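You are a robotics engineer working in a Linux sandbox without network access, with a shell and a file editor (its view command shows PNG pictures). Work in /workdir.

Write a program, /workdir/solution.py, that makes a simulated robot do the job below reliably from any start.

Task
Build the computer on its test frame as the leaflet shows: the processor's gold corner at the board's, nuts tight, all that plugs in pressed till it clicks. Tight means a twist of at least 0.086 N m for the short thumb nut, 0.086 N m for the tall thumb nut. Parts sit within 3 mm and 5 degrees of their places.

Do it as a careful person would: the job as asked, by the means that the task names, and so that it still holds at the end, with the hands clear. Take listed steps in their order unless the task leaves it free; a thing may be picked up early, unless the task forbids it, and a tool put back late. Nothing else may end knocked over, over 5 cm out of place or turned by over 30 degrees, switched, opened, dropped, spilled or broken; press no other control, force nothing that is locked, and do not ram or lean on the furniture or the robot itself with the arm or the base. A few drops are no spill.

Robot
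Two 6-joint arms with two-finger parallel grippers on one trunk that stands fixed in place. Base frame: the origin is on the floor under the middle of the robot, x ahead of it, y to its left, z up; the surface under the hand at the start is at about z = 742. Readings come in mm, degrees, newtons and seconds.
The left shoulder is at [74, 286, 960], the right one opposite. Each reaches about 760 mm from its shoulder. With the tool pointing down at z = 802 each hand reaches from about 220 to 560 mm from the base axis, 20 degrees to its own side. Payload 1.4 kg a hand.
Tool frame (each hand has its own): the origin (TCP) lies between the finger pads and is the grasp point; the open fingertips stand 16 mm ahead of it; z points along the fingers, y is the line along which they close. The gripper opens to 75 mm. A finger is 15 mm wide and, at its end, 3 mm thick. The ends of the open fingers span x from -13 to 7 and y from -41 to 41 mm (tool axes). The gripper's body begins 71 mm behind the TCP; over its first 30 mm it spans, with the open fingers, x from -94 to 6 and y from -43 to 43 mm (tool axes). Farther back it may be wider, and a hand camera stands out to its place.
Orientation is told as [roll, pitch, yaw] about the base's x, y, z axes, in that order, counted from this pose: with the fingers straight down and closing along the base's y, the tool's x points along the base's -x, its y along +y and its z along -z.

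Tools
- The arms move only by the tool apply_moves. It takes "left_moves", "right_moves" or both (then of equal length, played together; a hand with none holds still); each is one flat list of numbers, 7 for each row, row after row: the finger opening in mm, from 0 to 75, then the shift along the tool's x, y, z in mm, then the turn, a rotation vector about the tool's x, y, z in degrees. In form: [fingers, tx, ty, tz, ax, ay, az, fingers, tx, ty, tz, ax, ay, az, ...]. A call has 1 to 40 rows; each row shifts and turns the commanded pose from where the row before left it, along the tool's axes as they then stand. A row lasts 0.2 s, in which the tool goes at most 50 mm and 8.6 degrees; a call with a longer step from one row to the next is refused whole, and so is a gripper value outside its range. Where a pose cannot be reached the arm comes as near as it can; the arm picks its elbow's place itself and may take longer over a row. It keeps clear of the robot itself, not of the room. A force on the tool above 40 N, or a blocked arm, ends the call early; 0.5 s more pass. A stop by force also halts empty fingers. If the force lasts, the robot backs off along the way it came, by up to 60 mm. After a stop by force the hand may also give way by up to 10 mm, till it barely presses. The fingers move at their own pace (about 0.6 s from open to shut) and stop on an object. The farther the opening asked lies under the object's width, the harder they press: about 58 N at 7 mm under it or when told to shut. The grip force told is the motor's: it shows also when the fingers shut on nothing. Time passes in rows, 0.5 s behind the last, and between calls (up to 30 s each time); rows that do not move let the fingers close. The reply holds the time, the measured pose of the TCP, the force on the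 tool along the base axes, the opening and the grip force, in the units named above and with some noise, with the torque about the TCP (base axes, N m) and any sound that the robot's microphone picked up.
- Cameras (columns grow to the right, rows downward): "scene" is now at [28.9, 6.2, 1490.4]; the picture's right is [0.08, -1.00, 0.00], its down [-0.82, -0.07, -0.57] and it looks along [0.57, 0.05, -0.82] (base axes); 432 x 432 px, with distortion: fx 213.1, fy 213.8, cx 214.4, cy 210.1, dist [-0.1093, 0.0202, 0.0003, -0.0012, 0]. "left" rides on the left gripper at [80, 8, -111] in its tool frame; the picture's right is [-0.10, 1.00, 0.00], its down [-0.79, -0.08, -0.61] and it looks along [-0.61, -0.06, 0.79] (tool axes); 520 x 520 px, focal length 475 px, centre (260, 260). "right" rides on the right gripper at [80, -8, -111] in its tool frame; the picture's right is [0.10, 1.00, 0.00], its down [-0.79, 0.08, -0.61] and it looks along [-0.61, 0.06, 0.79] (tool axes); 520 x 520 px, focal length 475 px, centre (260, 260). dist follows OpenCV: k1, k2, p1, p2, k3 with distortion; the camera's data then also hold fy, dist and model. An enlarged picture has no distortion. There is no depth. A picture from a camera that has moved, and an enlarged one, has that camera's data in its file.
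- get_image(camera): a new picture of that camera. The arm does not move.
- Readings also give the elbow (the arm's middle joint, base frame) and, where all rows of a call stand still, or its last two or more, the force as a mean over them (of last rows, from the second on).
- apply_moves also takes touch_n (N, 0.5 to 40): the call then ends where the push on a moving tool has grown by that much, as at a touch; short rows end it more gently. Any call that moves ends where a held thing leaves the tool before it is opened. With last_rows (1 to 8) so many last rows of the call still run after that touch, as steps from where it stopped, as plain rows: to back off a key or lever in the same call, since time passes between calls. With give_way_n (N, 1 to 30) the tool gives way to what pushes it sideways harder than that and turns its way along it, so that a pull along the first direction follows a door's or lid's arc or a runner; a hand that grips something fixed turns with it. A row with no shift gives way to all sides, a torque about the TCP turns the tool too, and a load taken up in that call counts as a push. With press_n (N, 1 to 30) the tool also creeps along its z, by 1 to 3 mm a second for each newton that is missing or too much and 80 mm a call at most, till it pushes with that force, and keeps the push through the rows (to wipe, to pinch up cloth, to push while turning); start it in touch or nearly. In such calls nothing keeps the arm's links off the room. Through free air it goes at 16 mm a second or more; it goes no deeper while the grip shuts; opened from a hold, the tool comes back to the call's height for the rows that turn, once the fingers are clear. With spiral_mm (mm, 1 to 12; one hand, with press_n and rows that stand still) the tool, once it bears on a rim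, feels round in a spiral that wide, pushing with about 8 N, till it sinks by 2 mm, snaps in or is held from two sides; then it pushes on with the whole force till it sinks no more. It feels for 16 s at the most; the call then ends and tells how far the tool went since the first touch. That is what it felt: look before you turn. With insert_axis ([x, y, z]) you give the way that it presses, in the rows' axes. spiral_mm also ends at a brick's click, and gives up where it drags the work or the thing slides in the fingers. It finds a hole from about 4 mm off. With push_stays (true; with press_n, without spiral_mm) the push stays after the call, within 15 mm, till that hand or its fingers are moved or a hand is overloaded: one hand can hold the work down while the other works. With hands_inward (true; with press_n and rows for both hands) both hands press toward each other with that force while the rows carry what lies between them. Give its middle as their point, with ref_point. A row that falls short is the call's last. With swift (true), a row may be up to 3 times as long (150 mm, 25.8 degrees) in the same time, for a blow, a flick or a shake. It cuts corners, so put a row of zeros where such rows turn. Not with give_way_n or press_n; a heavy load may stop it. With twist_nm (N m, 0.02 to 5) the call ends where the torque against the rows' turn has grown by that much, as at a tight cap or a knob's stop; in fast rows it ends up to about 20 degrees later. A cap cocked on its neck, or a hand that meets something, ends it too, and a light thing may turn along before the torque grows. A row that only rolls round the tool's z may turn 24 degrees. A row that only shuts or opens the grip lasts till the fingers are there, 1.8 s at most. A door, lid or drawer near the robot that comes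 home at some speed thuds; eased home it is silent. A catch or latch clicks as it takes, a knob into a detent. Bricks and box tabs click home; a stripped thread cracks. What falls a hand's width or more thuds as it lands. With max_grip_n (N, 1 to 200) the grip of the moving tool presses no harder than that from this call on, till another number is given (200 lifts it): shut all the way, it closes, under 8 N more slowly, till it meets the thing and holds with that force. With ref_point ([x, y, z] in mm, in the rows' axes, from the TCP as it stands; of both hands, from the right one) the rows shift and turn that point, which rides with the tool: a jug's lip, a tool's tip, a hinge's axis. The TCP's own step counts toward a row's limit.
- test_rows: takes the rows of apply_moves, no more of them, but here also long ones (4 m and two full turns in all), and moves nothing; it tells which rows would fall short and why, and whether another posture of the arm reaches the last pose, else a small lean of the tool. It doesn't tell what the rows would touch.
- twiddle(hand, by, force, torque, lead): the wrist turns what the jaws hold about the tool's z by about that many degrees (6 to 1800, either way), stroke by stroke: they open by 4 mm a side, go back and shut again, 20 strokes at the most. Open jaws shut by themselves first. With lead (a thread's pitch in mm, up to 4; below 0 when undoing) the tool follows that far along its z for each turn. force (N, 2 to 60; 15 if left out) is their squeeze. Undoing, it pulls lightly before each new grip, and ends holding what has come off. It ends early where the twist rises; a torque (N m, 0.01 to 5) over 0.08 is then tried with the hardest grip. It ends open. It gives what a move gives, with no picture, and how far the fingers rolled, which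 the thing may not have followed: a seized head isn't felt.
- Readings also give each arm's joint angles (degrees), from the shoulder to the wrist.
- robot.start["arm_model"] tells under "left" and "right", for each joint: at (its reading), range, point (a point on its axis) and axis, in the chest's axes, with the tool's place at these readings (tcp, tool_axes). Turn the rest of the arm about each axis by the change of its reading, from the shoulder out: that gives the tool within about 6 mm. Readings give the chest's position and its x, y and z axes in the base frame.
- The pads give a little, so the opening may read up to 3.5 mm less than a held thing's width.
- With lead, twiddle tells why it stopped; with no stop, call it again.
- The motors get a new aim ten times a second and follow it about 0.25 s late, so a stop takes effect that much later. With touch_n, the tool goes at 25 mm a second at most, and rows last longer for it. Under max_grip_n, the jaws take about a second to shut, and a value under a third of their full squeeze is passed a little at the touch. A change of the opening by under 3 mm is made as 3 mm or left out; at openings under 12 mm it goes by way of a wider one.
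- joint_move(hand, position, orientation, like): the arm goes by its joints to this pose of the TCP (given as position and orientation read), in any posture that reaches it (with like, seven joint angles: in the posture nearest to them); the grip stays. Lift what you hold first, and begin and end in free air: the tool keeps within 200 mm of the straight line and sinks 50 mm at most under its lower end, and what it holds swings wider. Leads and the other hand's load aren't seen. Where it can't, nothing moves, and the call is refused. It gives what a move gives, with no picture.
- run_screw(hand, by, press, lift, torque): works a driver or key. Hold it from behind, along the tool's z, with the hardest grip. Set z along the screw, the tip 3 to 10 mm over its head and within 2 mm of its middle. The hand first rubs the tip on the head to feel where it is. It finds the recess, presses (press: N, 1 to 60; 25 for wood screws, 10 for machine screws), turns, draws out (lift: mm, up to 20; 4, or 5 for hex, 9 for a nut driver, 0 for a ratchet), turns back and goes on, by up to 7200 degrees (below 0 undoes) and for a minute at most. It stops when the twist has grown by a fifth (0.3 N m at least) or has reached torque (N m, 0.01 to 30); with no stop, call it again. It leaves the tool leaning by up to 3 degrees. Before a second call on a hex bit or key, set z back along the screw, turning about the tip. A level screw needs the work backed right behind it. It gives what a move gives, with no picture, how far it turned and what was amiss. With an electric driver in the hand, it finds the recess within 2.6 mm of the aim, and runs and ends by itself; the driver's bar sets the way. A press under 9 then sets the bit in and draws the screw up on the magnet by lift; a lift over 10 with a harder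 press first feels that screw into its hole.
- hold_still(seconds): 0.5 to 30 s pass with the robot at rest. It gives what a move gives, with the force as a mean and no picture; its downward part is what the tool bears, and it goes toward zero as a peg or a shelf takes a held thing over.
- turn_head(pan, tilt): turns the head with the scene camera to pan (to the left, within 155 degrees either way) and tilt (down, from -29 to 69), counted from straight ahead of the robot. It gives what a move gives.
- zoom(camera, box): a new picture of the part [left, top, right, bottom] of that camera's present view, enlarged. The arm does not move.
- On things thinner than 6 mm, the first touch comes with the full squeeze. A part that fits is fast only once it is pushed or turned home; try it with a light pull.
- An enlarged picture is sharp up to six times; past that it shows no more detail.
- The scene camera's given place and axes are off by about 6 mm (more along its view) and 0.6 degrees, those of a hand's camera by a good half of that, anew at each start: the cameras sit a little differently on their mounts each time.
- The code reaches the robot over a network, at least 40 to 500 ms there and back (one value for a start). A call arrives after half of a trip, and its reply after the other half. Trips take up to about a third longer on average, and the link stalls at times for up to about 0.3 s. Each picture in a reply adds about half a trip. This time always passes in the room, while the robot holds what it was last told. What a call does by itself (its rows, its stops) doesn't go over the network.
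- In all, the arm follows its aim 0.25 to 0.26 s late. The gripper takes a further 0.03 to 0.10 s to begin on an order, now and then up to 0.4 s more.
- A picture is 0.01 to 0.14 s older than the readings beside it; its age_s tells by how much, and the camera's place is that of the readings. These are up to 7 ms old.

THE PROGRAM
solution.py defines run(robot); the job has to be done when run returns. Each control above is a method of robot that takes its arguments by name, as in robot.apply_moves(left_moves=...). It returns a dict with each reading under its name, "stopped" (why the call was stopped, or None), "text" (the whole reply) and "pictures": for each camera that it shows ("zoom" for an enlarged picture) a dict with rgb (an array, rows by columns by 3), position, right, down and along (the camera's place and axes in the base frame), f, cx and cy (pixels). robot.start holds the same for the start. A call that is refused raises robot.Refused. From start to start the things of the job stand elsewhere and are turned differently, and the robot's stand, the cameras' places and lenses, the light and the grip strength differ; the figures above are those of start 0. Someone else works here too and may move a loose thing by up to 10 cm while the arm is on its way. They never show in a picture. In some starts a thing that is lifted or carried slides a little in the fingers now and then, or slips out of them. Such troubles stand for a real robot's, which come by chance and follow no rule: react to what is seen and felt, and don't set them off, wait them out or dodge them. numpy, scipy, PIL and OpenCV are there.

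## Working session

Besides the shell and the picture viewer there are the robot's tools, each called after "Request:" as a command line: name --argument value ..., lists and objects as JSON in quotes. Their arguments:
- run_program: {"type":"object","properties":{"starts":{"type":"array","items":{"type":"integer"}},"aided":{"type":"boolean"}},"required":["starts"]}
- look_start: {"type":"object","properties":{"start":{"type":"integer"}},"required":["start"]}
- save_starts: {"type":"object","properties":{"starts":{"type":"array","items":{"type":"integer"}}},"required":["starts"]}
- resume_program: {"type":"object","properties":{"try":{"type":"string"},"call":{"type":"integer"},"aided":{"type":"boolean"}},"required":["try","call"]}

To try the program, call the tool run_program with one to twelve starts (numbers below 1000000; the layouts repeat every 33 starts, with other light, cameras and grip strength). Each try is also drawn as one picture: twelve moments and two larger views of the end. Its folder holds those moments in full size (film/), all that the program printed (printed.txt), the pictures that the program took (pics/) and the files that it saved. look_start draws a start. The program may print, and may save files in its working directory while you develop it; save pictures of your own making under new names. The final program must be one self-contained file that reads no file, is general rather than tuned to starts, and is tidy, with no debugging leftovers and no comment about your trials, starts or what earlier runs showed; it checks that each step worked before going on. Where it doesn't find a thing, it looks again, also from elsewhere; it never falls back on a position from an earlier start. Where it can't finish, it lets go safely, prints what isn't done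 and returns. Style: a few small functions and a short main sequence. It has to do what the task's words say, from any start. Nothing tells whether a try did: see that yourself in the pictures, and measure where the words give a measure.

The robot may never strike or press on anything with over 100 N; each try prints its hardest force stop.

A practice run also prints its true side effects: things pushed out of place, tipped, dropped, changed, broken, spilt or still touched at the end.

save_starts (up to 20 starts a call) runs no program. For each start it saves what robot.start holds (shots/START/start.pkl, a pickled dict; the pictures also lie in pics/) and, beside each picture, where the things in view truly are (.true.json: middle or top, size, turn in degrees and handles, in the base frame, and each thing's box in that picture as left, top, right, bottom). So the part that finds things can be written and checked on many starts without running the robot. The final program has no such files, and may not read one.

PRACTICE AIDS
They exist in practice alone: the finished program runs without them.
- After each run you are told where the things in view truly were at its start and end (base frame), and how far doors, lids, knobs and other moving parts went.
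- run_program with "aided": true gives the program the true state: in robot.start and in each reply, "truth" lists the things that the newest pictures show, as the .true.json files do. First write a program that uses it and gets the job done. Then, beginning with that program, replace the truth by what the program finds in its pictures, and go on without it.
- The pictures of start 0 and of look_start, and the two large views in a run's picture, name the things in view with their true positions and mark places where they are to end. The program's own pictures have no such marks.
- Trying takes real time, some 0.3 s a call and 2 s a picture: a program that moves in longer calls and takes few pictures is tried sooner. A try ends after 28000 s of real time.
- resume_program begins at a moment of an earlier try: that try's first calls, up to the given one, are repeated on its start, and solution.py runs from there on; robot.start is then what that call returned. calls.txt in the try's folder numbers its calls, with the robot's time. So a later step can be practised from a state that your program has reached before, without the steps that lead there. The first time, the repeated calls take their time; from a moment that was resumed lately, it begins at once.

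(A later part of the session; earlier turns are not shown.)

```bash
cd /workdir && cat src/65_bench.py src/70_find.py src/75_plan.py
```

```text
# ---------------------------------------------------------------- the bench: the robot and all that it knows

class Part(Thing):
    """One part of the computer. It has no shape in the world while it is not known where it is."""

    def __init__(self, world, kind):
        super().__init__(world, kind.name, None)
        self.kind, self.stray, self.fitted = kind, True, False

    def holder(self):
        return self.parent if isinstance(self.parent, Hand) else None

    def put(self, parent, local, doubt, stray=False):
        self.settle(parent, local, doubt)
        self.solids, self.stray = self.kind.solids, stray

    def unsettle(self):
        super().unsettle()
        if not self.holder() and self.kind is not BOARD:
            self.loosen((2, 2, 1.5, 4, 4, 4))

    def middle(self):
        return apply(self.pose(), self.kind.middle)

    def turn_round(self, views, margin):
        """Corrects the part's pose if its colours show that it is the other way round. Tells whether they do."""
        scene, pose = self.world.bodies([self]), self.pose()
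        for twin in self.kind.twins:
            votes = sum((favour(view, scene, self.solids, pose, pose @ twin) for view in views), [])
            note('  twin', len(votes), sum(votes) / (len(votes) + 20))
            if sum(votes) / (len(votes) + 20) > margin:
                self.local, margin = inv(self.base()) @ pose @ twin, sum(votes) / (len(votes) + 20)
        return not np.allclose(pose, self.pose())

    def level(self):
        """Turns a round part that lies about its own axis, so that its y is level."""
        up = self.pose()[2, :3]
        if len(self.kind.turns) > 4 and abs(up[2]) < .9:
            self.local = self.local @ turn(z=np.degrees(np.arctan2(up[1], up[0])))


class Bench:
    def __init__(self, robot):
        self.robot, self.world, self.clicks, self.attempt = robot, World(), 0, 0
        self.arms = [Arm(self, side) for side in SIDE]
        self.head, self.table, self.frame, *self.trays = (
            Thing(self.world, name, None) for name in ('head', 'table', 'frame', 'left tray', 'right tray'))
        self.chest, self.parts = Thing(self.world, 'chest', CHEST), []
        for tray, homes in zip(self.trays, (LEFT_HOMES, RIGHT_HOMES)):
            for kind, home in homes:
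                self.parts.append(Part(self.world, kind))
                self.parts[-1].settle(tray, home, (1, 1, .3, .1, .1, .5) if kind in (BOARD, PROCESSOR) else (.7, 1, .4, .7, 2.5, 1))
                self.parts[-1].stray = False
        self.parts += [Part(self.world, kind) for kind in STRAYS]
        self.board = self.parts[0]
        self.lenses = {name: {**picture, 'size': len(picture['rgb'])} for name, picture in robot.start['pictures'].items()}

    def call(self, name, **arguments):
        reply = getattr(self.robot, name)(**arguments)
        for arm in self.arms if 'left_position' in reply else ():
            arm.read(reply)
        words = re.findall(r'\w+', reply.get('text', ''))
        self.clicks += ('snap' in words) - ('pop' in words)
        return reply

    def play(self, aims, expected=None, **options):
        """Leads one arm or both through their aims. Raises Trouble if the robot stops early or falls short, unless that is expected."""
        count = max(map(len, aims.values()))
        aims = {arm: list(way) + [way[-1]] * (count - len(way)) for arm, way in aims.items()}
        for first in range(0, count, 40):
            rows = {arm.side + '_moves': arm.rows(way[first:first + 40]) for arm, way in aims.items()}
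            reply = self.call('apply_moves', **rows, **options)
            short = re.search(r'out of reach.*?row (\d+)', reply['text'])
            for arm, way in aims.items():
                arm.aim = way[first:first + (int(short[1]) if short else 40)][-1]
                arm.adrift |= bool(short or reply['stopped'])
                if reply['stopped']:
                    arm.aim, arm.bias, arm.vague = arm.joints, np.zeros(6), 9.
                    arm.adrift = 'now the measured one' not in reply['text']
            self.check_loads()
            if short or reply['stopped']:
                if expected and re.search(expected, reply['text']):
                    break
                raise Trouble(reply['stopped'] or 'a pose was out of reach')
        return reply

    def check_loads(self):
        """Raises Trouble if a part has slipped out of a hand, and then takes it to lie right below."""
        for arm in self.arms:
            if arm.load and arm.gap < .8:
                part, arm.load = arm.load, None
                fall = self.heights(part, self.chest, *self.arms).headroom(part.pose()[None], part.kind.feet, -2)[0]
                part.put(None, shift(z=-fall) @ part.pose(), (3,) * 6, stray=True)
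                raise Trouble(f'the {part.name} has slipped out of the hand')

    def heights(self, *without):
        return Heights(self.world.bodies(without))

    def face_table(self):
        self.call('turn_head', pan=0, tilt=60)
        self.head.settle(None, self.picture().told, (5, 5, 8, .6, .6, .6))

    def picture(self, arm=None, points=None):
        """A view of a hand's camera (the head's if none), enlarged round these points if there are any."""
        name, camera = (arm.side, arm.camera) if arm else ('scene', self.head)
        if points is None:
            view = View(self.call('get_image', camera=name)['pictures'][name], camera)
        else:
            view = View(self.call('zoom', camera=name, box=self.box_round(name, camera, points))['pictures']['zoom'], camera)
        if arm:
            arm.take(view.told @ inv(MOUNT[name]))
        view.pose = camera.pose()
        return view

    def pixels_of(self, name, camera, points):
        lens, local = self.lenses[name], apply(inv(camera.pose()), points)
        flat, (k1, k2, *_) = local[:, :2] / np.maximum(local[:, 2:], 1), lens.get('dist', (0, 0))
        square = (flat ** 2).sum(1, keepdims=True)
        return [lens['cx'], lens['cy']] + lens['f'] * flat * (1 + k1 * square + k2 * square ** 2), lens['size']

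    def box_round(self, name, camera, points):
        pixels, size = self.pixels_of(name, camera, points)
        pixels = pixels.clip(0, size)
        least = size / 2 * max(self.lenses[name]['f'] / norm(points.mean(0) - camera.place()) / 6.5, .18)
        half = min(max(np.ptp(pixels, axis=0).max() / 2 + size / 25, least), size / 2)
        centre = np.clip((pixels.min(0) + pixels.max(0)) / 2, half, size - half)
        return [float(v) for v in np.r_[centre - half, centre + half]]

    def look(self, arm):
        """Learns from the large things in a hand camera's view where the camera is, and where they are. Gives the view."""
        view, hands = self.picture(arm), [body for hand in self.arms for body in hand.bodies()]
        found = [self.world.observe(thing, view)[0] for thing in (self.frame, self.board, *self.trays) if thing.solids
                 and not isinstance(thing.parent, Arm) and len(outline(view, thing.bodies(), hands)[0]) > 150]
        arm.misses = 0 if any(found) else arm.misses + (False in found)
        if arm.misses == 2:
            raise Trouble(f'the {arm.side} hand has lost its bearings')
        if not arm.load and arm.gap > 14 and arm.checks < 6:
            arm.checks += any(self.world.observe(arm, view))
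        return view

    def examine(self, arms, part, parent=None, seat=None):
        """Fits a part to an enlarged picture from each arm, after the parent if that has a seat for it. Gives the views that show the part."""
        points = apply(part.pose(), part.kind.points)
        if parent:
            points = np.r_[points, apply(parent.pose() @ seat, grid(-25, 26, -25, 26, 50))]
        views = [self.picture(arm, points) for arm in arms]
        for arm, view in zip(arms, views):
            if parent and False in self.world.observe(parent, view, whole=self.frame, least=LEAST):
                arm.unsettle()
        return list(itertools.compress(views, self.world.observe(part, *views)))

    def overview(self):
        """A sharp view of the whole table from the head."""
        (low, high), pictures = np.sort(self.pixels_of('scene', self.head, grid(165, 790, -580, 600, 20, TABLE_TOP))[0], 0)[[0, -1]], []
        size = self.lenses['scene']['size']
        side = max(size / 6, (high[1] - low[1]) / 2 + 4)
        for left in np.linspace(low[0], high[0] - side, int((high[0] - low[0]) / (side - 8)) + 1).clip(0, size - side):
            for top in (low[1], high[1] - side):
                box = [float(v) for v in (left, top, left + side, top + side)]
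                pictures.append(self.call('zoom', camera='scene', box=box)['pictures']['zoom'])
        return mosaic(pictures, self.head)


# ---------------------------------------------------------------- finding the things

def survey(bench):
    """With the arms aside, finds the mat, the trays, the frame and every part whose place is not known."""
    for arm in bench.arms:
        arm.park()
    view = bench.overview()
    if not bench.table.solids:
        bench.table.solids, bench.table.local = TABLE, find_mat(view)
    x, y = bench.table.place()[:2]
    for thing, solids, turns, places in (
            (bench.trays[0], LEFT_TRAY, range(-110, -69, 4), grid(x + 130, x + 450, y - 280, y, 8, 748)),
            (bench.trays[1], RIGHT_TRAY, range(-110, -69, 4), grid(x + 80, x + 380, y - 760, y - 460, 8, 748)),
            (bench.frame, FRAME, range(0, 360, 6), grid(x + 80, x + 400, y - 580, y - 240, 12, 749.6))):
        if not (thing.solids and any(bench.world.observe(thing, view))):
            place_anew(bench, view, thing, solids, np.array([shift(*p) @ turn(z=a) for p in places for a in turns]))
    bench.table.local = find_mat(view)
    for least, part in itertools.product((.25, .12), bench.parts):
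        if not part.solids:
            spot(bench, part, [view], least=least)


def place_anew(bench, view, thing, solids, poses):
    """Searches a view for a tray or the frame, with the parts on it."""
    riders = [part for part in bench.parts if part.rides_on(thing)]
    whole = solids + sum((placed(inv(thing.pose()) @ part.pose(), part.kind.solids) for part in riders), [])
    merit, pose = seek([Evidence(view, bench.world.bodies([thing, *riders]))], Looks(whole), poses, (9, 9, 3, .2, .2, 3), lambda _: [0], tries=3)
    if merit < .05:
        raise Trouble(f'the {thing.name} is not in sight')
    for part in riders:
        part.solids = part.kind.solids
    thing.solids = solids
    thing.settle(None, shift(*view.on_level(view.project(pose[:3, 3])[0], poses[0, 2, 3])) @ turn(z=yaw_of(pose)), (4, 4, .3, .05, .05, 1))
    bench.world.observe(thing, view)


@functools.cache
def looks_of(kind):
    return Looks(kind.solids, len(kind.turns))


def scatter(kind, places, heights, leans):
    """Poses in which a part may have come to rest at these places, as on a level top or leaning by about one of the leans."""
    random, count = np.random.default_rng(0), len(places)
    lean = random.normal(size=(count, 3)) * random.choice(leans, (count, 1))
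    turns = Rotation.from_rotvec(lean, degrees=True) * Rotation.from_rotvec(random.uniform(0, 360, (count, 1)) * Z, degrees=True)
    poses = np.array([UP, *kind.rests, *kind.rests[1:2]])[random.integers(len(kind.rests[1:2] + kind.rests) + 1, size=count)]
    poses[:, :3, :3] = turns.as_matrix() @ poses[:, :3, :3]
    poses[:, :3, 3] = places - poses[:, :3, :3] @ kind.middle
    for half, margin in zip(np.array_split(poses, 2), (-4, 0)):
        half[:, 2, 3] -= heights.headroom(half, kind.feet, margin)
    return poses


def spot(bench, part, views, near=None, within=0, least=.12):
    """Searches the views for a part, on the whole table or near a point. Tells whether it is found."""
    kind, looks, (x, y, _) = part.kind, looks_of(part.kind), bench.table.place()
    evidence = [Evidence(view, bench.world.bodies([part])) for view in views]
    heights = bench.heights(part, bench.chest, *bench.arms)

    def unlikely(poses):
        sunk, afloat = (sign * heights.headroom(poses, kind.feet, 4 * sign) for sign in (-1, 1))
        level = (poses[:, 2, :3] @ kind.ups.T).max(1)
        beyond = (abs((poses @ np.r_[kind.middle, 1])[:, :2] - (x + MAT_DEPTH / 2, y - MAT_WIDTH / 2)) - (MAT_DEPTH / 2, MAT_WIDTH / 2)).max(1)
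        return ((np.maximum(sunk, afloat) - 2).clip(0) / 10) ** 2 + .12 * (1 - level.clip(0) ** 12) + (beyond - 14).clip(0) / 40

    places = grid(x - 10, x + MAT_DEPTH + 5, y - MAT_WIDTH, y + 18, 2) if near is None else near + grid(-within, within, -within, within, 2)
    places[:, 2] = heights.at(places, -4)
    places = places[places[:, 2] < TABLE_TOP + 30] if near is None else places
    odds = sum(e.suggests(looks, places + min(kind.size / 5, 25) * Z) for e in evidence) ** 2 + 1e-6
    places = np.random.default_rng(0).choice(places, 30000, p=odds / odds.sum())
    poses = scatter(kind, places, heights, (0, 0, 0, 10) if near is None else (0, 8, 20, 40))
    merit, pose = seek(evidence, looks, poses, (*[kind.size / 25 + 1] * 3, 9, 9, 9), unlikely, [part.pose()] * bool(part.solids))
    if merit > least:
        part.put(views[-1].camera, inv(views[-1].pose) @ pose, (1.5, 1.5, 1.5, 3, 3, 3), stray=True)
        part.hand_to(None)
    return merit > least


# ---------------------------------------------------------------- choosing how to hold and carry a part

PAD = grid(-4.5, 5, -9, TIP - 1, 1.5)[:, [0, 2, 1]]
Hold = collections.namedtuple('Hold', 'arm tool width')  # the tool's pose is in the part's axes
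Way = collections.namedtuple('Way', 'cost holds goal meeting', defaults=(None, None, None))


@functools.cache
def holds(kind):
    """The ways to hold a kind of part: the tool's poses in the part's axes, the widths there and how poor each hold is."""
    found = []
    for point, axis, width in kind.pinches:
        fingers = np.concatenate(hand_dots(width + 1.5)[:2] + (PALM_DOTS,))
        for angle, way, bite in itertools.product(range(0, 360, 5), (1, -1), (0, 2, 4, 7, 11)):
            along = apply(turn(*axis * angle), np.roll(axis, 1))
            if (kind.ups @ along).min() > -.5 or axis is Z and len(kind.turns) > 4 and angle:
                continue
            pose = shift(*(point - (TIP - bite) * along))
            pose[:3, :3] = np.c_[np.cross(way * axis, along), way * axis, along]
            touch = apply(pose, PAD)[np.all([kind.within(apply(pose, PAD + s * (width / 2 - .8) * Y)) for s in (1, -1)], 0)]
            if len(touch) > 3 and not kind.within(apply(pose, fingers)).any():
                tight = any(kind.within(apply(pose, fingers + off)).any() for off in (4 * X, -4 * X, 2 * Z))
                found.append((pose, width, 10 / len(touch) + 100 / len(touch) ** 2 + bite / 40 + 2 * tight
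                              + norm((touch.mean(0) - kind.middle)[:2]) / 40))
    return tuple(map(np.array, zip(*found)))


def reach_cost(arm, poses, heights, gaps):
    """The cost of having the tool at each of these poses, and of lifting it from there."""
    cost = 3 * (1 + poses[:, 2, 2]) + np.maximum(*(strain(arm.joints_at(shift(z=z) @ poses)) for z in (0, 50)))
    for gap in gaps:
        cost[cost < 6] += heights.squeeze(poses[cost < 6], gap) / len(gaps)
    return np.where(cost < 6, cost, np.inf)


def fitting_cost(arm, kind, seat, poses, heights):
    """The cost of fitting a part with the tool in each of these poses: for a poor view of its foot and for a poor push."""
    cameras, foot = poses @ arm.camera.local, seat[:3, 3] + (kind.entry + 2) * Z
    sight = unit(foot - cameras[:, :3, 3])
    cost = (1.5 * heights.sight(foot[None], cameras[:, :3, 3])[1] + 1.5 * ((sight * cameras[:, :3, 2]).sum(1) < .9)
            + (.3 - norm(sight[:, :2], axis=1)).clip(0) * kind.middle[2] / 5)
    if not kind.clicks:
        return cost
    joints = arm.joints_at(poses)
    give = lead(arm.side, joints, -27 * Z, foot)
    aims = chain(arm.side, joints + give)[0]
    body = distance_to(CHEST, BODY_DOTS[::3] @ aims[:, :3, :3].transpose(0, 2, 1) + aims[:, None, :3, 3]).min(1)
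    return (cost + ((abs(give).max(1) - 10).clip(0) / 3) ** 2 + strain(joints + give).clip(max=4) + (8 - body).clip(0, 16) / 4
            + norm((poses @ np.r_[0, 0, TIP - 4, 1] - seat[:, 3])[:, :2], axis=1) / 30)


def options(arm, kind, tools, widths, pose, heights, seated=False):
    """For each hold, the cost of having the part in this pose with it, and the turn of the part that suits it best."""
    poses = pose @ kind.turns[:, None] @ tools
    askew = abs(poses[..., 2, 1])
    upright, cost = (poses[..., 2, 2] < -.5) & (askew < (.3 if len(kind.turns) > 4 else .6)), np.full(poses.shape[:2], np.inf)
    for width in np.unique(widths):
        chosen = upright & (widths == width)
        cost[chosen] = reach_cost(arm, poses[chosen], heights, (opening_for(width), width)) + 5 * askew[chosen]
    if seated and np.isfinite(cost).any():
        cost[np.isfinite(cost)] += fitting_cost(arm, kind, pose, poses[np.isfinite(cost)], heights)
    return cost.min(0), kind.turns[cost.argmin(0)]


def clearance(first, first_gap, second, second_gap, every=1):
    """For pairs of tool poses, how far the two grippers are from each other; less for their bodies than for their tips."""
    room = np.inf
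    for step, gap, other_gap in ((inv(first) @ second, second_gap, first_gap), (inv(second) @ first, first_gap, second_gap)):
        for points, spare in zip(hand_dots(gap), (0, 3, 10)):
            moved = np.float32(points[::every]) @ np.float32(step[:, :3, :3]).transpose(0, 2, 1) + np.float32(step[:, None, :3, 3])
            moved[..., 1] = abs(moved[..., 1])
            room = np.minimum(room, np.minimum(distance_to(PALM + WRIST, moved), distance_to(FINGER_BULK, moved - other_gap / 2 * Y)).min(1) - spare)
    return room


def meeting_for(giver, taker, kind, heights):
    """The cost and the part's pose for passing it from one hold to the other."""
    poses = np.tile(np.eye(4), (4000, 1, 1))
    poses[:, :3, :3] = Rotation.random(len(poses), 0).as_matrix()
    poses[:, :3, 3] = np.random.default_rng(0).uniform((340, -60, 880), (440, 60, 950), (len(poses), 3)) - poses[:, :3, :3] @ kind.middle
    cost = (1 - poses[:, 2, 2]) * norm(kind.middle) / 40
    for hold in (giver, taker):
        tools = poses @ hold.tool
        inward = -tools[:, 1, 2] * SIDE[hold.arm.side]
        cost += np.where(inward > .3, 1 - inward + tools[:, 2, 2].clip(0) * 2, np.inf)
        for back in (0, 100):
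            cost += strain(hold.arm.joints_at(tools @ shift(z=-back))) / 2
            free = np.flatnonzero(cost < 6)
            cost[free[heights.headroom(tools[free] @ shift(z=-back), BODY_DOTS, 18) < 25]] = np.inf
    cost += np.where(apart(*((hold.arm.shoulder, poses @ hold.tool) for hold in (giver, taker))) > 140, 0, np.inf)
    return (cost.min(), poses[cost.argmin()]) if cost.min() < 6 else (np.inf, None)


class Planner:
    """Finds the best way to bring one part to a pose: in one hand, from hand to hand, or by setting it down on the way.

    After trouble, its liking for the holds varies at random, and it tires of the hold that a hand may already have."""

    def __init__(self, bench, part, seat=None, without=None):
        self.bench, self.part, self.kind, self.heights, self.known = bench, part, part.kind, bench.heights(part, without, *bench.arms), {}
        self.start, self.seat, (self.tools, self.widths, self.poor) = part.pose(), seat, holds(part.kind)
        whim = np.random.default_rng(bench.attempt).normal(size=(3, 4)) * (1.5, 1.5, 1.5, .05)
        self.poor = self.poor + .5 * min(bench.attempt, 3) * (1 + np.sin((self.tools[:, :3] * whim).sum((1, 2))))
        if part.holder():
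            self.tools, self.widths = np.r_[self.tools, [inv(part.local) @ shift(z=-1.5)]], np.r_[self.widths, part.holder().gap + 1]
            self.poor = np.r_[self.poor, 0]

    def options(self, arm, pose):
        key, last = (arm, pose.tobytes()), np.arange(len(self.tools)) == len(holds(self.kind)[0])
        if pose is self.start and self.part.holder():
            return np.where(last & (arm is self.part.holder()), 0, np.inf), np.tile(UP, (len(last), 1, 1))
            cost, turns = options(arm, self.kind, self.tools, self.widths, pose, self.heights, pose is self.seat)
            self.known[key] = cost + self.poor / 2 + last * (pose is self.seat) * 12 * (self.bench.attempt % 2 == 0), turns

    def least(self, pose):
        """The least cost of having the part in this pose."""
        return min(self.options(arm, pose)[0].min() for arm in self.bench.arms)

    def direct(self, start, goal):
        ways = []
        for arm in self.bench.arms:
            (first, taken), (second, left) = self.options(arm, start), self.options(arm, goal)
            k = (first + second).argmin()
            ways.append(Way(first[k] + second[k], [Hold(arm, taken[k] @ self.tools[k], self.widths[k])], goal @ left[k] @ inv(taken[k])))
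        return min(ways, key=lambda way: way.cost)

    def passed(self, start, goal, giver, taker):
        tools, widths, poor, random = self.tools, self.widths, self.poor, np.random.default_rng(0)
        (first, taken), (second, left) = self.options(giver, start), self.options(taker, goal)
        if not np.isfinite(first.min() + second.min()):
            return Way(np.inf)
        a, b = (random.choice(len(tools), 60000, p=np.exp(-c) / np.exp(-c).sum()) for c in (first, second))
        turns = self.kind.turns[random.integers(len(self.kind.turns), size=len(a))]
        mine, yours = taken[a] @ tools[a], turns @ tools[b]
        roomy = ((mine[:, :3, 2] * yours[:, :3, 2]).sum(1) < .6) & (norm((mine - yours) @ (*WRIST_MIDDLE, 1), axis=1) > 145)
        cost = np.where(roomy & (roomy.cumsum() <= 3000), 2 + first[a] + second[b] + (poor[a] + poor[b]) / 2, np.inf)
        for count, every, spare in ((3000, 9, (0, 0)), (700, 3, (0, 11)), (200, 1, (0, 11)), (200, 1, (11, 0))):
            best = np.argsort(cost)[:count]
            best, before, cost = best[np.isfinite(cost[best])], cost, np.full(len(a), np.inf)
            for gaps in set(zip(widths[a[best]], widths[b[best]])):
                k = best[(widths[a[best]] == gaps[0]) & (widths[b[best]] == gaps[1])]
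                room = clearance(mine[k], gaps[0] + spare[0], yours[k], gaps[1] + spare[1], every)
                cost[k] = before[k] + np.where(room > 2, 1.5 / room.clip(2), np.inf)
        ways = [Way(np.inf)]
        for k in np.argsort(cost)[:min(30, np.isfinite(cost).sum())]:
            pair = Hold(giver, mine[k], widths[a[k]]), Hold(taker, yours[k], widths[b[k]])
            more, meeting = meeting_for(*pair, self.kind, self.heights)
            ways.append(Way(cost[k] + more / 2, pair, goal @ left[b[k]] @ inv(turns[k]), meeting))
            if sum(way.meeting is not None for way in ways) == 4:
                break
        return min(ways, key=lambda way: way.cost)

    def leg(self, start, goal, bound=np.inf):
        way = self.direct(start, goal)
        for giver, taker in itertools.permutations(self.bench.arms if self.kind.weight < 3 else (), 2):
            if self.options(giver, start)[0].min() + self.options(taker, goal)[0].min() + 4 < min(way.cost, bound):
                way = min(way, self.passed(start, goal, giver, taker), key=lambda way: way.cost)
        return way

    def rests(self, kept_free=()):
        """Poses on the mat or a tray in which the part could be set down, with room round it."""
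        kind, (x, y, _) = self.kind, self.bench.table.place()
        if kind is BOARD:
            yield from (self.bench.trays[0].pose() @ LEFT_HOMES[0][1] @ turn(z=angle) for angle in (0, 90, 180, 270))
        heights = Heights(self.bench.world.bodies([self.part, *self.bench.arms]) + [
            (block(-160, 160, -116, 116, 0, 9, BLACK), pose) for pose in (self.bench.frame.pose(), *kept_free)])
        places = grid(max(x + 35, 230), x + MAT_DEPTH, y - MAT_WIDTH + 35, y, 8)
        places[:, 2] = heights.at(places)
        places = places[(places[:, 2] - heights.at(places, -min(np.ptp(kind.points[:, :2]) / 2 + 8, 24)) < 1) & (places[:, 2] < TABLE_TOP + 9)]
        far = np.sort([norm((places - arm.shoulder)[:, :2], axis=1) for arm in self.bench.arms], 0)
        for rest in kind.rests:
            for angle in np.arange(0, 360 / len(kind.turns) if abs(rest[2, 2]) > .9 else 360, 45):
                points = apply(turn(z=angle) @ rest, kind.dots) * [1, 1, 0]
                points = points[np.unique(points // 10, axis=0, return_index=True)[1]]
                cost = (far[0] - 420).clip(0) / 60 + (far[1] - 520).clip(0) / 200 + (300 - places[:, 0]).clip(0) / 60
                for margin, over, price in ((10, 1, np.inf), (18, 8, 1), (35, 15, 1), (60, 30, 1)):
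                    cost += np.where(heights.at(places[:, None] + points, margin).max(1) > places[:, 2] + over, price, 0)
                for _ in range(4):
                    if np.isfinite(cost).any():
                        place = places[cost.argmin()]
                        cost[norm(places - place, axis=1) < 80] = np.inf
                        yield shift(*place) @ turn(z=angle) @ rest

    def to_seat(self, fair):
        """The way to the seat or, if that costs more than is fair, maybe to a resting place from which the seat is easily reached."""
        start, seat = self.start, self.seat
        best = self.leg(start, seat)
        if best.cost > fair and self.least(seat) + 5 < best.cost:
            for rest in sorted(self.rests(), key=lambda rest: sum(
                    min(self.direct(*ends).cost, 7 + self.least(rest)) for ends in ((start, rest), (rest, seat))))[:8]:
                first = self.leg(start, rest, best.cost - 4)
                cost = first.cost + 2 + (self.leg(rest, seat, best.cost - first.cost - 2).cost if first.cost + 4 < best.cost else np.inf)
                best = first._replace(cost=cost) if cost < best.cost else best
        return best

    def to_rest(self, kept_free=()):
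        """The way to a resting place."""
        rests = list(self.rests(kept_free))
        best = min((self.direct(self.start, rest) for rest in rests), key=lambda way: way.cost, default=Way(np.inf))
        for rest in rests:
            best = best if np.isfinite(best.cost) else self.leg(self.start, rest)
        if not np.isfinite(best.cost):
            raise Trouble(f'there is no place for the {self.part.name}')
        return best


def swept(bench, part, moves):
    """Whether the frame would touch a part if it were drawn by each of these moves."""
    points = apply(part.pose(), part.kind.dots[::5]) - moves[:, None, None] * np.linspace(.1, 1, 7)[:, None, None]
    return (abs(apply(inv(bench.frame.pose()), points)[..., :2]) < (162, 118)).all(-1).any((1, 2))


def best_move(bench):
    """How to draw the frame, past the trays, so that the hands reach its seats best."""
    frame, (front, _, _) = bench.frame.pose(), bench.table.place()
    seats = np.array([apply(frame @ BOARD_SEAT if on_board else frame, seat[:3, 3]) for _, on_board, seat in STEPS])
    kinds = [kind for kind, _, _ in STEPS]
    trays = Heights([body for tray in bench.trays for body in tray.bodies()])
    moves = np.r_[[0 * Z], grid(-260, 1, -120, 121, 6)]
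    way = apply(frame, dots(FRAME[:1], 10)) + moves[:, None, None] * np.linspace(.2, 1, 5)[:, None, None]
    blocked = ((trays.at(way, 5) > TABLE_TOP).sum((1, 2))
               + 1.5 * sum(swept(bench, part, moves) for part in bench.parts if part.solids and not part.parent))
    moved = seats + moves[:, None]
    left, right = (norm((moved - arm.shoulder)[..., :2], axis=2) for arm in bench.arms)
    awkward = (np.minimum(left, right) - 440).clip(0) ** 2 + 3 * (275 - moved[..., 0]).clip(0) ** 2
    heavy = (left[:, kinds.index(BOARD)] - 490).clip(0) ** 2 + (right[:, kinds.index(SUPPLY)] - 540).clip(0) ** 2
    cost = awkward @ [3 if kind in NUTS else 1 for kind in kinds] / 2000 + heavy / 100 + norm(moves, axis=1) / 200 + moves.any(1) * (3 + 5 * blocked)
    cost[1:][way[1:, -1, :, 0].min(1) < front + 3] = np.inf
    return moves[cost.argmin()]


def handles(bench, move):
    """A hold on the frame for each hand, on either side of the line along which it is to move."""
    (tools, widths, _), frame, costs = holds(TEST_FRAME), bench.frame.pose(), []
    heights = Heights(bench.world.bodies([bench.frame, *bench.arms]) + [(FRAME[:1], pose) for pose in (frame, shift(*move) @ frame)])
    for arm in bench.arms:
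        aside = apply(frame, tools[:, :3, 3] + TIP * tools[:, :3, 2]) - frame[:3, 3]
        aside = aside @ unit(np.cross(move, Z)) * SIDE[arm.side]
        cost = sum(options(arm, TEST_FRAME, tools, widths, shift(*part * move) @ frame, heights)[0] for part in (0, 1)) + 100 / aside.clip(1)
        depth = tools[:, 2, 3] + TIP * tools[:, 2, 2]
        whim = np.random.default_rng(bench.attempt).random(len(tools)) * bench.attempt
        costs.append(cost + abs(depth - np.where(widths > 12, 12, 7)) / 4 + whim)
    a, b = (np.ravel(k) for k in np.meshgrid(*(np.argsort(cost)[:60] for cost in costs)))
    cost = costs[0][a] + costs[1][b] + np.where(clearance(tools[a], 26, tools[b], 26, 5) > 12, 0, np.inf)
    cost += (190 - apart(*((arm.shoulder, shift(*move) @ frame @ tools[k]) for arm, k in zip(bench.arms, (a, b))))).clip(0) / 8
    if not np.isfinite(cost.min()):
        raise Trouble('the hands cannot take hold of the frame')
    return [Hold(arm, tools[k[cost.argmin()]], widths[k[cost.argmin()]]) for arm, k in zip(bench.arms, (a, b))]
```

```bash
cd /workdir && cat src/80_skills.py src/85_fit.py
```

```text
# ---------------------------------------------------------------- looking closely

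def outlooks(arm, points, heights, distances, pitches):
    """Tool poses in which the arm's camera faces some points: the poses, their costs, the camera's offsets and the lines of sight."""
    targets = [shift(*-apply(shift(80, 0, -111) @ turn(y=-27), distance * Z)) for distance in distances]
    poses = np.array([shift(*points.mean(0)) @ turn(z=yaw) @ turn(x=sway) @ turn(y=pitch) @ OVER @ target
                      for yaw in range(0, 360, 15) for sway in (-30, 0, 30) for pitch in pitches for target in targets])
    cost = reach_cost(arm, shift(z=-20) @ poses, heights, [75])
    cost += np.random.default_rng(arm.bench.attempt).random(len(cost)) * min(arm.bench.attempt, 3)
    poses, cost = poses[np.isfinite(cost)], cost[np.isfinite(cost)]
    eyes = (poses @ arm.camera.local)[:, :3, 3]
    lines, blocked = heights.sight(points, eyes)
    return poses, cost + 4 * blocked, eyes - points.mean(0), lines


def viewpoints(bench, arms, point, count, distance):
    """One of the arms and tool poses from which its camera sees a point, from well different sides."""
    heights, found = bench.heights(*bench.arms), []
    for arm in arms:
        poses, cost, eyes, _ = outlooks(arm, (point + 4 * Z)[None], heights, (distance, distance + 65), (-40, -20, 0, 20))
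        if len(poses):
            cost, total, chosen = cost + norm(eyes, axis=1) / 60 + 3 * (.7 - unit(eyes)[:, 2]).clip(0), 0, []
            for _ in range(count):
                total, chosen = total + cost.min(), chosen + [poses[cost.argmin()]]
                cost = cost + 12 * (unit(eyes) @ unit(eyes[cost.argmin()]) - .4).clip(0)
            found.append((total, arm, chosen))
    return min(found, key=lambda f: f[0], default=(0, None, []))[1:]


def look_from(arm, pose):
    arm.opening = 75
    arm.travel(pose)
    return arm.bench.look(arm)


def calibrate(bench, arms):
    """Has each of these hands look at the frame and at its tray, to learn anew where it truly is."""
    for arm in arms:
        arm.other().park()
        arm.forget()
        arm.misses, tray = 0, bench.trays[bench.arms.index(arm)]
        for thing, count in ((bench.frame, 2), (tray, 1)):
            for pose in viewpoints(bench, [arm], apply(thing.pose(), thing.solids[0].points.mean(0)), count, 380)[1]:
                look_from(arm, pose)


def post_watcher(bench, part, pose):
    """Sends the free hand to where it sees a held part at this pose from the side. Gives the arms that can then see it."""
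    arm, other, tool, points = part.holder(), part.holder().other(), pose @ inv(part.local), apply(pose, part.kind.dots)
    points = points[np.argsort(points[:, 2])[np.linspace(0, len(points) // 2, 10).astype(int)]]
    poses, cost, eyes, lines = outlooks(other, points, bench.heights(part, *bench.arms), (300, 380, 465), (-45, -30, -15, 0))
    hidden = np.any([distance_to(solids, apply(inv(at), lines)) < 2 for solids, at in gripper(tool, arm.gap)], (0, 3))
    cost += 4 * hidden.mean(1) + norm(eyes, axis=1) / 200 + 4 * (unit(eyes) @ unit((tool @ arm.camera.local)[:3, 3] - points.mean(0))) ** 2
    order = np.argsort(cost)
    for k in order[apart((arm.shoulder, tool), (other.shoulder, poses[order])) > 200][:40]:
        way = np.array([other.pose_at(joints) for joints in other.route(poses[k])[::-3]])
        if apart((arm.shoulder, tool), (other.shoulder, way)).min() > 200 and clearance(tool[None], 75, way, 75, 7).min() > 45:
            note('  watcher', cost[k], eyes[k])
            look_from(other, poses[k])
            return other, arm
    return arm,


def inspect(bench, part):
    """Looks at a stray part from two sides and finds anew how it lies, there or nearby. Tells whether it is found."""
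    for _ in range(3):
        middle, size, wide, close = part.middle(), part.kind.size, [], []
        arm, poses = viewpoints(bench, bench.arms, middle, 2, max(190, 1.65 * size + 60))
        for pose in poses:
            arm.other().park()
            wide.append(look_from(arm, pose))
            close.append(bench.picture(arm, middle + (size / 2 + 18) * np.r_[np.eye(3), -np.eye(3)]))
        if close and spot(bench, part, close, middle, 18 + size / 6):
            part.turn_round(close, 0)
            if False not in bench.world.observe(part, close[-1]):
                part.stray = False
                return True
        if not (wide and spot(bench, part, wide, middle, 115)):
            break
    return False


def find(bench, part):
    """Makes sure where a stray part is: about where it was, else wherever the head or a hand sees it."""
    last, (x, y, z) = part.middle(), bench.table.place()
    if part.solids and bench.attempt % 3 < 2 and inspect(bench, part):
        return
    part.solids = None
    survey(bench)
    if part.solids and inspect(bench, part):
        return
    for point in sorted(grid(x + 60, x + MAT_DEPTH, y - MAT_WIDTH + 70, y, 170, z), key=lambda point: norm(point - last)):
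        arm, poses = viewpoints(bench, bench.arms, point, 1, 330)
        for pose in poses:
            arm.other().park()
            part.solids = None
            if spot(bench, part, [look_from(arm, pose)], point, 115) and inspect(bench, part):
                return
    part.solids = None
    raise Trouble(f'the {part.name} is not in sight')


# ---------------------------------------------------------------- taking parts, passing them on and setting them down

def close_on(bench, part, hold):
    """Shuts the fingers on a part, which from then on moves with the hand."""
    arm = hold.arm
    arm.grip(0)
    if not max(hold.width - 4.5, 1) < arm.gap < hold.width + 1.5:
        part.stray = not part.holder()
        raise Trouble(f'the fingers missed the {part.name}')
    part.hand_to(arm)
    part.loosen((.3, 2, .3, 3, 1, 3), arm.pose(), arm.place())
    bench.world.impose(part, arm, arm.pose() @ inv(hold.tool), (50, .15, 50, .4, 50, .4), arm.pose() @ shift(z=8))
    arm.load = part


def take(bench, part, hold):
    """Picks a part up."""
    arm = hold.arm

    def grasp(height):
        tool = part.pose() @ hold.tool
        return shift(*height * (Z - tool[2, 1] * tool[:3, 1])) @ tool

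    arm.other().park()
    arm.opening = opening_for(hold.width)
    tips = np.concatenate(hand_dots(arm.opening)[:2])
    above = 3 - bench.heights(*bench.arms).headroom(grasp(0)[None], tips, 6)[0].clip(max=0)
    arm.travel(grasp(above + 25))
    bench.look(arm)
    views = bench.examine([arm], part)
    if not views or part.turn_round(views, .3):
        part.stray = True
        raise Trouble(f'the {part.name} is not as it was')
    arm.glide(grasp(above))
    bench.examine([arm], part)
    arm.reach(grasp(above), 2.5)
    arm.glide(grasp(-.7))
    bench.examine([arm], part)
    arm.reach(grasp(-.7), 1.5, 1)
    if step_to(grasp(0), arm.pose())[2] > 3:
        part.stray = True
        raise Trouble(f'the fingers do not get down beside the {part.name}')
    arm.reach(grasp(-.7), 1.5, 2)
    if bench.heights(part, *bench.arms).headroom(grasp(0)[None], tips, 0)[0] < 2:
        arm.land([arm.pose()], 1.5, arm.tip())
    note('  grasp off', step_to(grasp(0), arm.pose()))
    close_on(bench, part, hold)
    under = CHEST_FRONT + 12 - apply(part.pose(), part.kind.points)[:, 0].min()
    if under > 0:
        arm.glide(shift(z=12) @ arm.pose(), shift(under, 0, 12) @ arm.pose())
    arm.lift(45)


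def pass_on(bench, part, hold, meeting):
    """Passes a part from the hand that holds it to the other."""
    giver, taker = part.holder(), hold.arm
    taker.park()
    giver.travel(meeting @ inv(part.local))
    bench.examine([giver], part)
    taker.opening = opening_for(hold.width)
    taker.travel(part.pose() @ hold.tool @ shift(z=-100))
    try:
        for back in (45, 22, 0):
            taker.glide(part.pose() @ hold.tool @ shift(z=-back))
            if not bench.examine([taker, giver], part) and back == 45:
                part.stray = True
                raise Trouble(f'the {part.name} is not seen in the hand')
        taker.reach(part.pose() @ hold.tool, 1.5)
        note('  pass off', step_to(part.pose() @ hold.tool, taker.pose()))
        close_on(bench, part, hold)
    finally:
        free = giver if taker.load else taker
        free.release()
        free.glide(free.pose() @ shift(z=-100))
        free.park()


def fetch(bench, part, way):
    if not part.holder():
        take(bench, part, way.holds[0])
    if way.meeting is not None:
        pass_on(bench, part, way.holds[1], way.meeting)


def let_go(bench, part, parent):
    """Opens the hand without a push on the part, which stays on the parent, and draws the hand up."""
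    arm = part.holder()
    part.hand_to(parent)
    part.loosen((.7, .7, .7, 1.5, 1.5, 1.5))
    arm.load = None
    arm.push(arm.pose(), -Z, part.place())
    arm.release()
    arm.lift(50)


def set_down(bench, part, pose):
    arm = part.holder()
    arm.other().park()
    arm.travel(shift(z=25) @ pose @ inv(part.local))
    bench.look(arm)
    bench.examine([arm], part)
    arm.glide(shift(z=6) @ pose @ inv(part.local))
    arm.land([shift(z=-1) @ pose @ inv(part.local)], 2, part.middle())
    part.stray = True
    let_go(bench, part, None)


def put_aside(bench, part, kept_free=()):
    """Takes a part to a free place, not under any of these poses of the frame."""
    if part.stray:
        find(bench, part)
    part.level()
    way = Planner(bench, part).to_rest(kept_free)
    fetch(bench, part, way)
    set_down(bench, part, way.goal)


def make_room(bench, part):
    """Takes away the loose neighbour that most keeps the hands from a part."""
    def cost(other):
        planner = Planner(bench, part, without=other)
        return planner.least(planner.start)

    near = [other for other in bench.parts if other.solids and not other.fitted and 0 < norm(other.middle() - part.middle()) < 250]
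    other = min(near, key=lambda other: cost(other) + other.kind.weight / 4, default=None)
    if not cost(other) < cost(None) - .3:
        raise Trouble(f'no way is free to take the {part.name} to its seat')
    put_aside(bench, other, [shift(*part.place())])


def bring(bench, part, parent, seat):
    """Gets a part into a hand that can take it to its seat. Gives the seat, turned as suits that hand."""
    for fair in (10, 15, 25, 50):
        if part.stray:
            find(bench, part)
        part.level()
        goal = parent.pose() @ seat
        way = Planner(bench, part, goal).to_seat(fair)
        if not np.isfinite(way.cost):
            make_room(bench, part)
            continue
        note('way', [(h.arm.side, h.width, h.tool[:3, 3], round(180 - tilt_of(part.pose() @ h.tool))) for h in way.holds], way.cost, way.goal[:3, 3])
        fetch(bench, part, way)
        if norm(way.goal[:3, 3] - goal[:3, 3]) < 1:
            return seat @ inv(goal) @ way.goal
        set_down(bench, part, way.goal)
    raise Trouble(f'the {part.name} does not come to hand')


# ---------------------------------------------------------------- drawing the frame within reach

def draw_frame(bench, move):
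    """Draws the frame over the mat with both hands, pulling the harder the more it lags."""
    frame, pair = bench.frame, handles(bench, move)
    note('handles', move, [(h.width, h.tool[:3, 3], round(180 - tilt_of(h.tool))) for h in pair])
    bench.arms[1].park()
    for arm, tool, width in pair:
        arm.opening = opening_for(width + 2)
        for go, height in ((arm.travel, 45), (arm.glide, 20)):
            go(shift(z=height) @ frame.pose() @ tool)
            bench.look(arm)
        arm.reach(frame.pose() @ tool, 2)
    for arm in bench.arms:
        arm.grip(0)
    if not all(width - 4.5 < arm.gap < width + 2 for arm, _, width in pair):
        raise Trouble('the fingers missed the frame')
    starts, before, pulls = [arm.pose() for arm in bench.arms], np.array([arm.tip() for arm in bench.arms]), [6 * unit(move)] * 2
    for share in np.r_[np.linspace(0, 1, int(norm(move) / 20) + 2)[1:], 1, 1]:
        aims = [arm.joints_at(shift(*share * move) @ start) + arm.bias + lead(arm.side, arm.joints, pull, arm.tip())
                for arm, start, pull in zip(bench.arms, starts, pulls)]
        bench.play({arm: np.linspace(arm.aim, aim, 5)[1:] for arm, aim in zip(bench.arms, aims)})
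        after = np.array([arm.tip() for arm in bench.arms])
        lags = (before + share * move - after) * [1, 1, 0]
        pulls = (pulls + .05 * lags).clip(-13, 13)
        if share == 1 and norm(lags, axis=1).max() < 5:
            break
    note('  lag', *lags, *pulls)
    angle = np.degrees(np.arcsin(np.cross(unit(before[1] - before[0]), unit(after[1] - after[0]))[2]))
    frame.local = about(before.mean(0), np.r_[(after - before).mean(0)[:2], 0, 0, 0, angle]) @ frame.local
    frame.loosen((3, 3, .2, .05, .05, 1.5))
    for arm in bench.arms:
        arm.push(arm.pose(), 0 * Z, arm.tip())
        arm.release()
    for arm in bench.arms:
        arm.lift(60)
        bench.look(arm)


def bring_frame_near(bench):
    """Clears the frame's way and draws it nearer, as long as that helps."""
    for _ in range(3):
        move = best_move(bench)
        if not move.any() or bench.attempt > 3:
            return
        for part in bench.parts:
            if part.holder() or part.solids and not part.parent and swept(bench, part, move[None])[0]:
                put_aside(bench, part, [shift(*share * move) @ bench.frame.pose() for share in (.25, .5, .75, 1)])
        draw_frame(bench, move)


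# ---------------------------------------------------------------- fitting parts

def offset(part, parent, seat):
    """How far a part is beside its seat, and how far the points of its underside are above their places there."""
    pose = inv(parent.pose()) @ part.pose()
    return (pose - seat)[:2, 3], (apply(pose, part.kind.sole) - apply(seat, part.kind.sole))[:, 2]


def sits(part, parent, seat):
    """Whether a part that does not plug in has gone down over its posts or into its socket; a nut, as far as its thread."""
    beside, above = offset(part, parent, seat)
    if part.kind in NUTS:
        return norm(beside) < 2.5 and above.max() < part.kind.entry - max(.5, norm(beside) - .3)
    return norm(beside) < 2.5 and above.max() < min(part.kind.entry - 1, 3)


def press(bench, part, parent, seat):
    """Presses a held part down; one that plugs in, harder and harder until it clicks or goes astray."""
    arm, clicks, start = part.holder(), bench.clicks, part.place()
    goal = shift(z=-offset(part, parent, seat)[1].mean()) @ arm.pose()
    for force in range(6, 32, 5) if part.kind.clicks else [5]:
        able = arm.push(goal, -force * Z, start)
        note('  pressed', force, part.place() - start, arm.force)
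        if bench.clicks > clicks or not able or norm((part.place() - start)[:2]) > 3 + force / 10 + part.kind.entry / 5:
            break
    if part.kind.clicks and bench.clicks <= clicks:
        arm.push(arm.pose(), -Z, start)
        part.unsettle()


def insert(bench, part, parent, seat):
    """Dips a held part into its seat until it goes in, and presses it home. Gives the arms that watch."""
    arm, entry, clicks, aside = part.holder(), part.kind.entry, bench.clicks, np.zeros(2)

    def tool(height):
        return parent.pose() @ shift(*aside, entry + height) @ seat @ inv(part.local)

    def watch():
        seen = bench.clicks > clicks or bench.examine(watchers, part, parent, seat)
        note('  off', step_to(seat, inv(parent.pose()) @ part.pose()))
        return seen

    def home():
        return bench.clicks > clicks if part.kind.clicks else sits(part, parent, seat)

    arm.other().park()
    arm.travel(tool(20))
    bench.look(arm)
    watchers = post_watcher(bench, part, tool(4) @ part.local)
    if not watch() and len(watchers) > 1:
        part.stray = True
        raise Trouble(f'the {part.name} is not seen in the hand')
    for attempt in range(9):
        if attempt % 3 == 0:
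            arm.glide(tool(5))
            watch()
            arm.reach(tool(3), 2.5)
        arm.land([tool(3), tool(3), tool(-1.5)], 3, part.place())
        note('  pecked', step_to(seat, inv(parent.pose()) @ part.pose()), aside)
        part.loosen((.2, .1, .3, .2, .7, .2), arm.pose(), arm.place())
        parent.loosen((.2, .2, 0, 0, 0, .05))
        watch()
        beside, above = offset(part, parent, seat)
        if not home() and part.kind not in NUTS and norm(beside) < 3.5 and above.mean() < entry + (.7 if norm(beside) < 1.3 else -1.5):
            press(bench, part, parent, seat)
            watch()
        if home():
            return watchers
        aside = (aside - .45 * beside + apply(turn(z=137.5 * (attempt + 9 * bench.attempt)), (.3 + .1 * attempt) * X)[:2]).clip(-2.5, 2.5)
    raise Trouble(f'the {part.name} did not go into its seat')


def fit_part(bench, part, parent, seat):
    """Puts a part on its seat and makes sure that it is there."""
    if part.stray:
        find(bench, part)
    if part.kind.clicks or part.holder() or not sits(part, parent, seat):
        seat = bring(bench, part, parent, seat)
        watchers = insert(bench, part, parent, seat)
        part.fitted, clicks = part.kind.clicks, bench.clicks
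        let_go(bench, part, parent)
        if part.kind.clicks:
            part.fitted = bench.clicks >= clicks
        else:
            views = bench.examine(watchers, part, parent, seat)
            note('  seated', step_to(seat, part.local))
            part.fitted = bool(views) and sits(part, parent, seat) and not part.turn_round(views, .3)
        if not part.fitted:
            part.stray = True
            raise Trouble(f'the {part.name} does not sit')
    part.fitted = True


def strokes_for(bench, part, pose):
    """An arm, its opening and its tool's poses, against the nut's seat, through the best stroke that turns the nut clockwise."""
    heights, head, found = bench.heights(part, *bench.arms), shift(z=part.kind.points[:, 2].max() - 2.5), []
    for arm, pitch, opening in itertools.product(bench.arms, (-14, 0, -25), (30, 24)):
        tools = np.array([head @ turn(z=-a) @ turn(y=pitch) @ OVER @ shift(z=4 - TIP) for a in np.arange(0, 360, 7.2)])
        cost = reach_cost(arm, pose @ tools, heights, [opening]) + abs(pitch + 14) / 50 + (30 - opening) / 10
        for count, first in itertools.product(range(7, 32, 2), range(len(tools))):
            chosen = (first + np.arange(count)) % len(tools)
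            found.append((cost[chosen].max() + 60 / count, arm, opening, tools[chosen]))
    cost, *best = min(found, key=lambda f: f[0])
    note('  tighten', cost, best[0].side, best[1], len(best[2]), 180 - tilt_of(best[2][0]))
    if not np.isfinite(cost):
        raise Trouble(f'no hand can turn the {part.name}')
    return best


def stroke(part, arm, opening, poses, test):
    """Turns a nut through one stroke and goes back. With test, tells whether it resisted a twist above the one asked for."""
    def turn_through(way, **options):
        return arm.follow(arm.led(way) + lead(arm.side, way, -2 * Z, part.place()), **options)

    arm.reach(poses[0], 2)
    arm.grip(0, 45)
    if not 12 < arm.gap < 18:
        part.fitted, part.stray = False, True
        raise Trouble(f'the fingers missed the {part.name}')
    way = arm.joints_at(poses)
    resisted = test and bool(turn_through(way[1:4], expected='torque grew', twist_nm=.1)['stopped'])
    way = way[:9:2] if resisted else way[::2]
    turn_through(way[1 + test:], swift=True)
    note('  stroke', test, resisted, step_to(arm.pose_at(way[-1]), arm.pose()), arm.gap)
    arm.opening = opening
    arm.move(way[::-1], [arm.aim], swift=True, max_grip_n=200)
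    return resisted


def tighten(bench, part, parent, seat):
    """Turns a nut down on its post until it is so tight that the fingers slip on it and it twice resists the test."""
    arm, opening, tools = strokes_for(bench, part, parent.pose() @ seat)
    arm.other().park()
    arm.opening, resisted = opening, 0
    for go, height in ((arm.travel, 30), (arm.glide, 16)):
        go(shift(z=height) @ parent.pose() @ seat @ tools[0])
        bench.look(arm)
    for count, turned in enumerate(np.arange(0, 6000, 7.2 * (len(tools) - 1))):
        if count % 4 == 3:
            bench.look(arm)
        resisted = resisted + 1 if stroke(part, arm, opening, parent.pose() @ seat @ tools, bool(turned > 1700)) else 0
        if resisted == 2:
            return arm.lift(40)
    part.fitted, part.stray = False, True
    raise Trouble(f'the {part.name} does not get tight')
```

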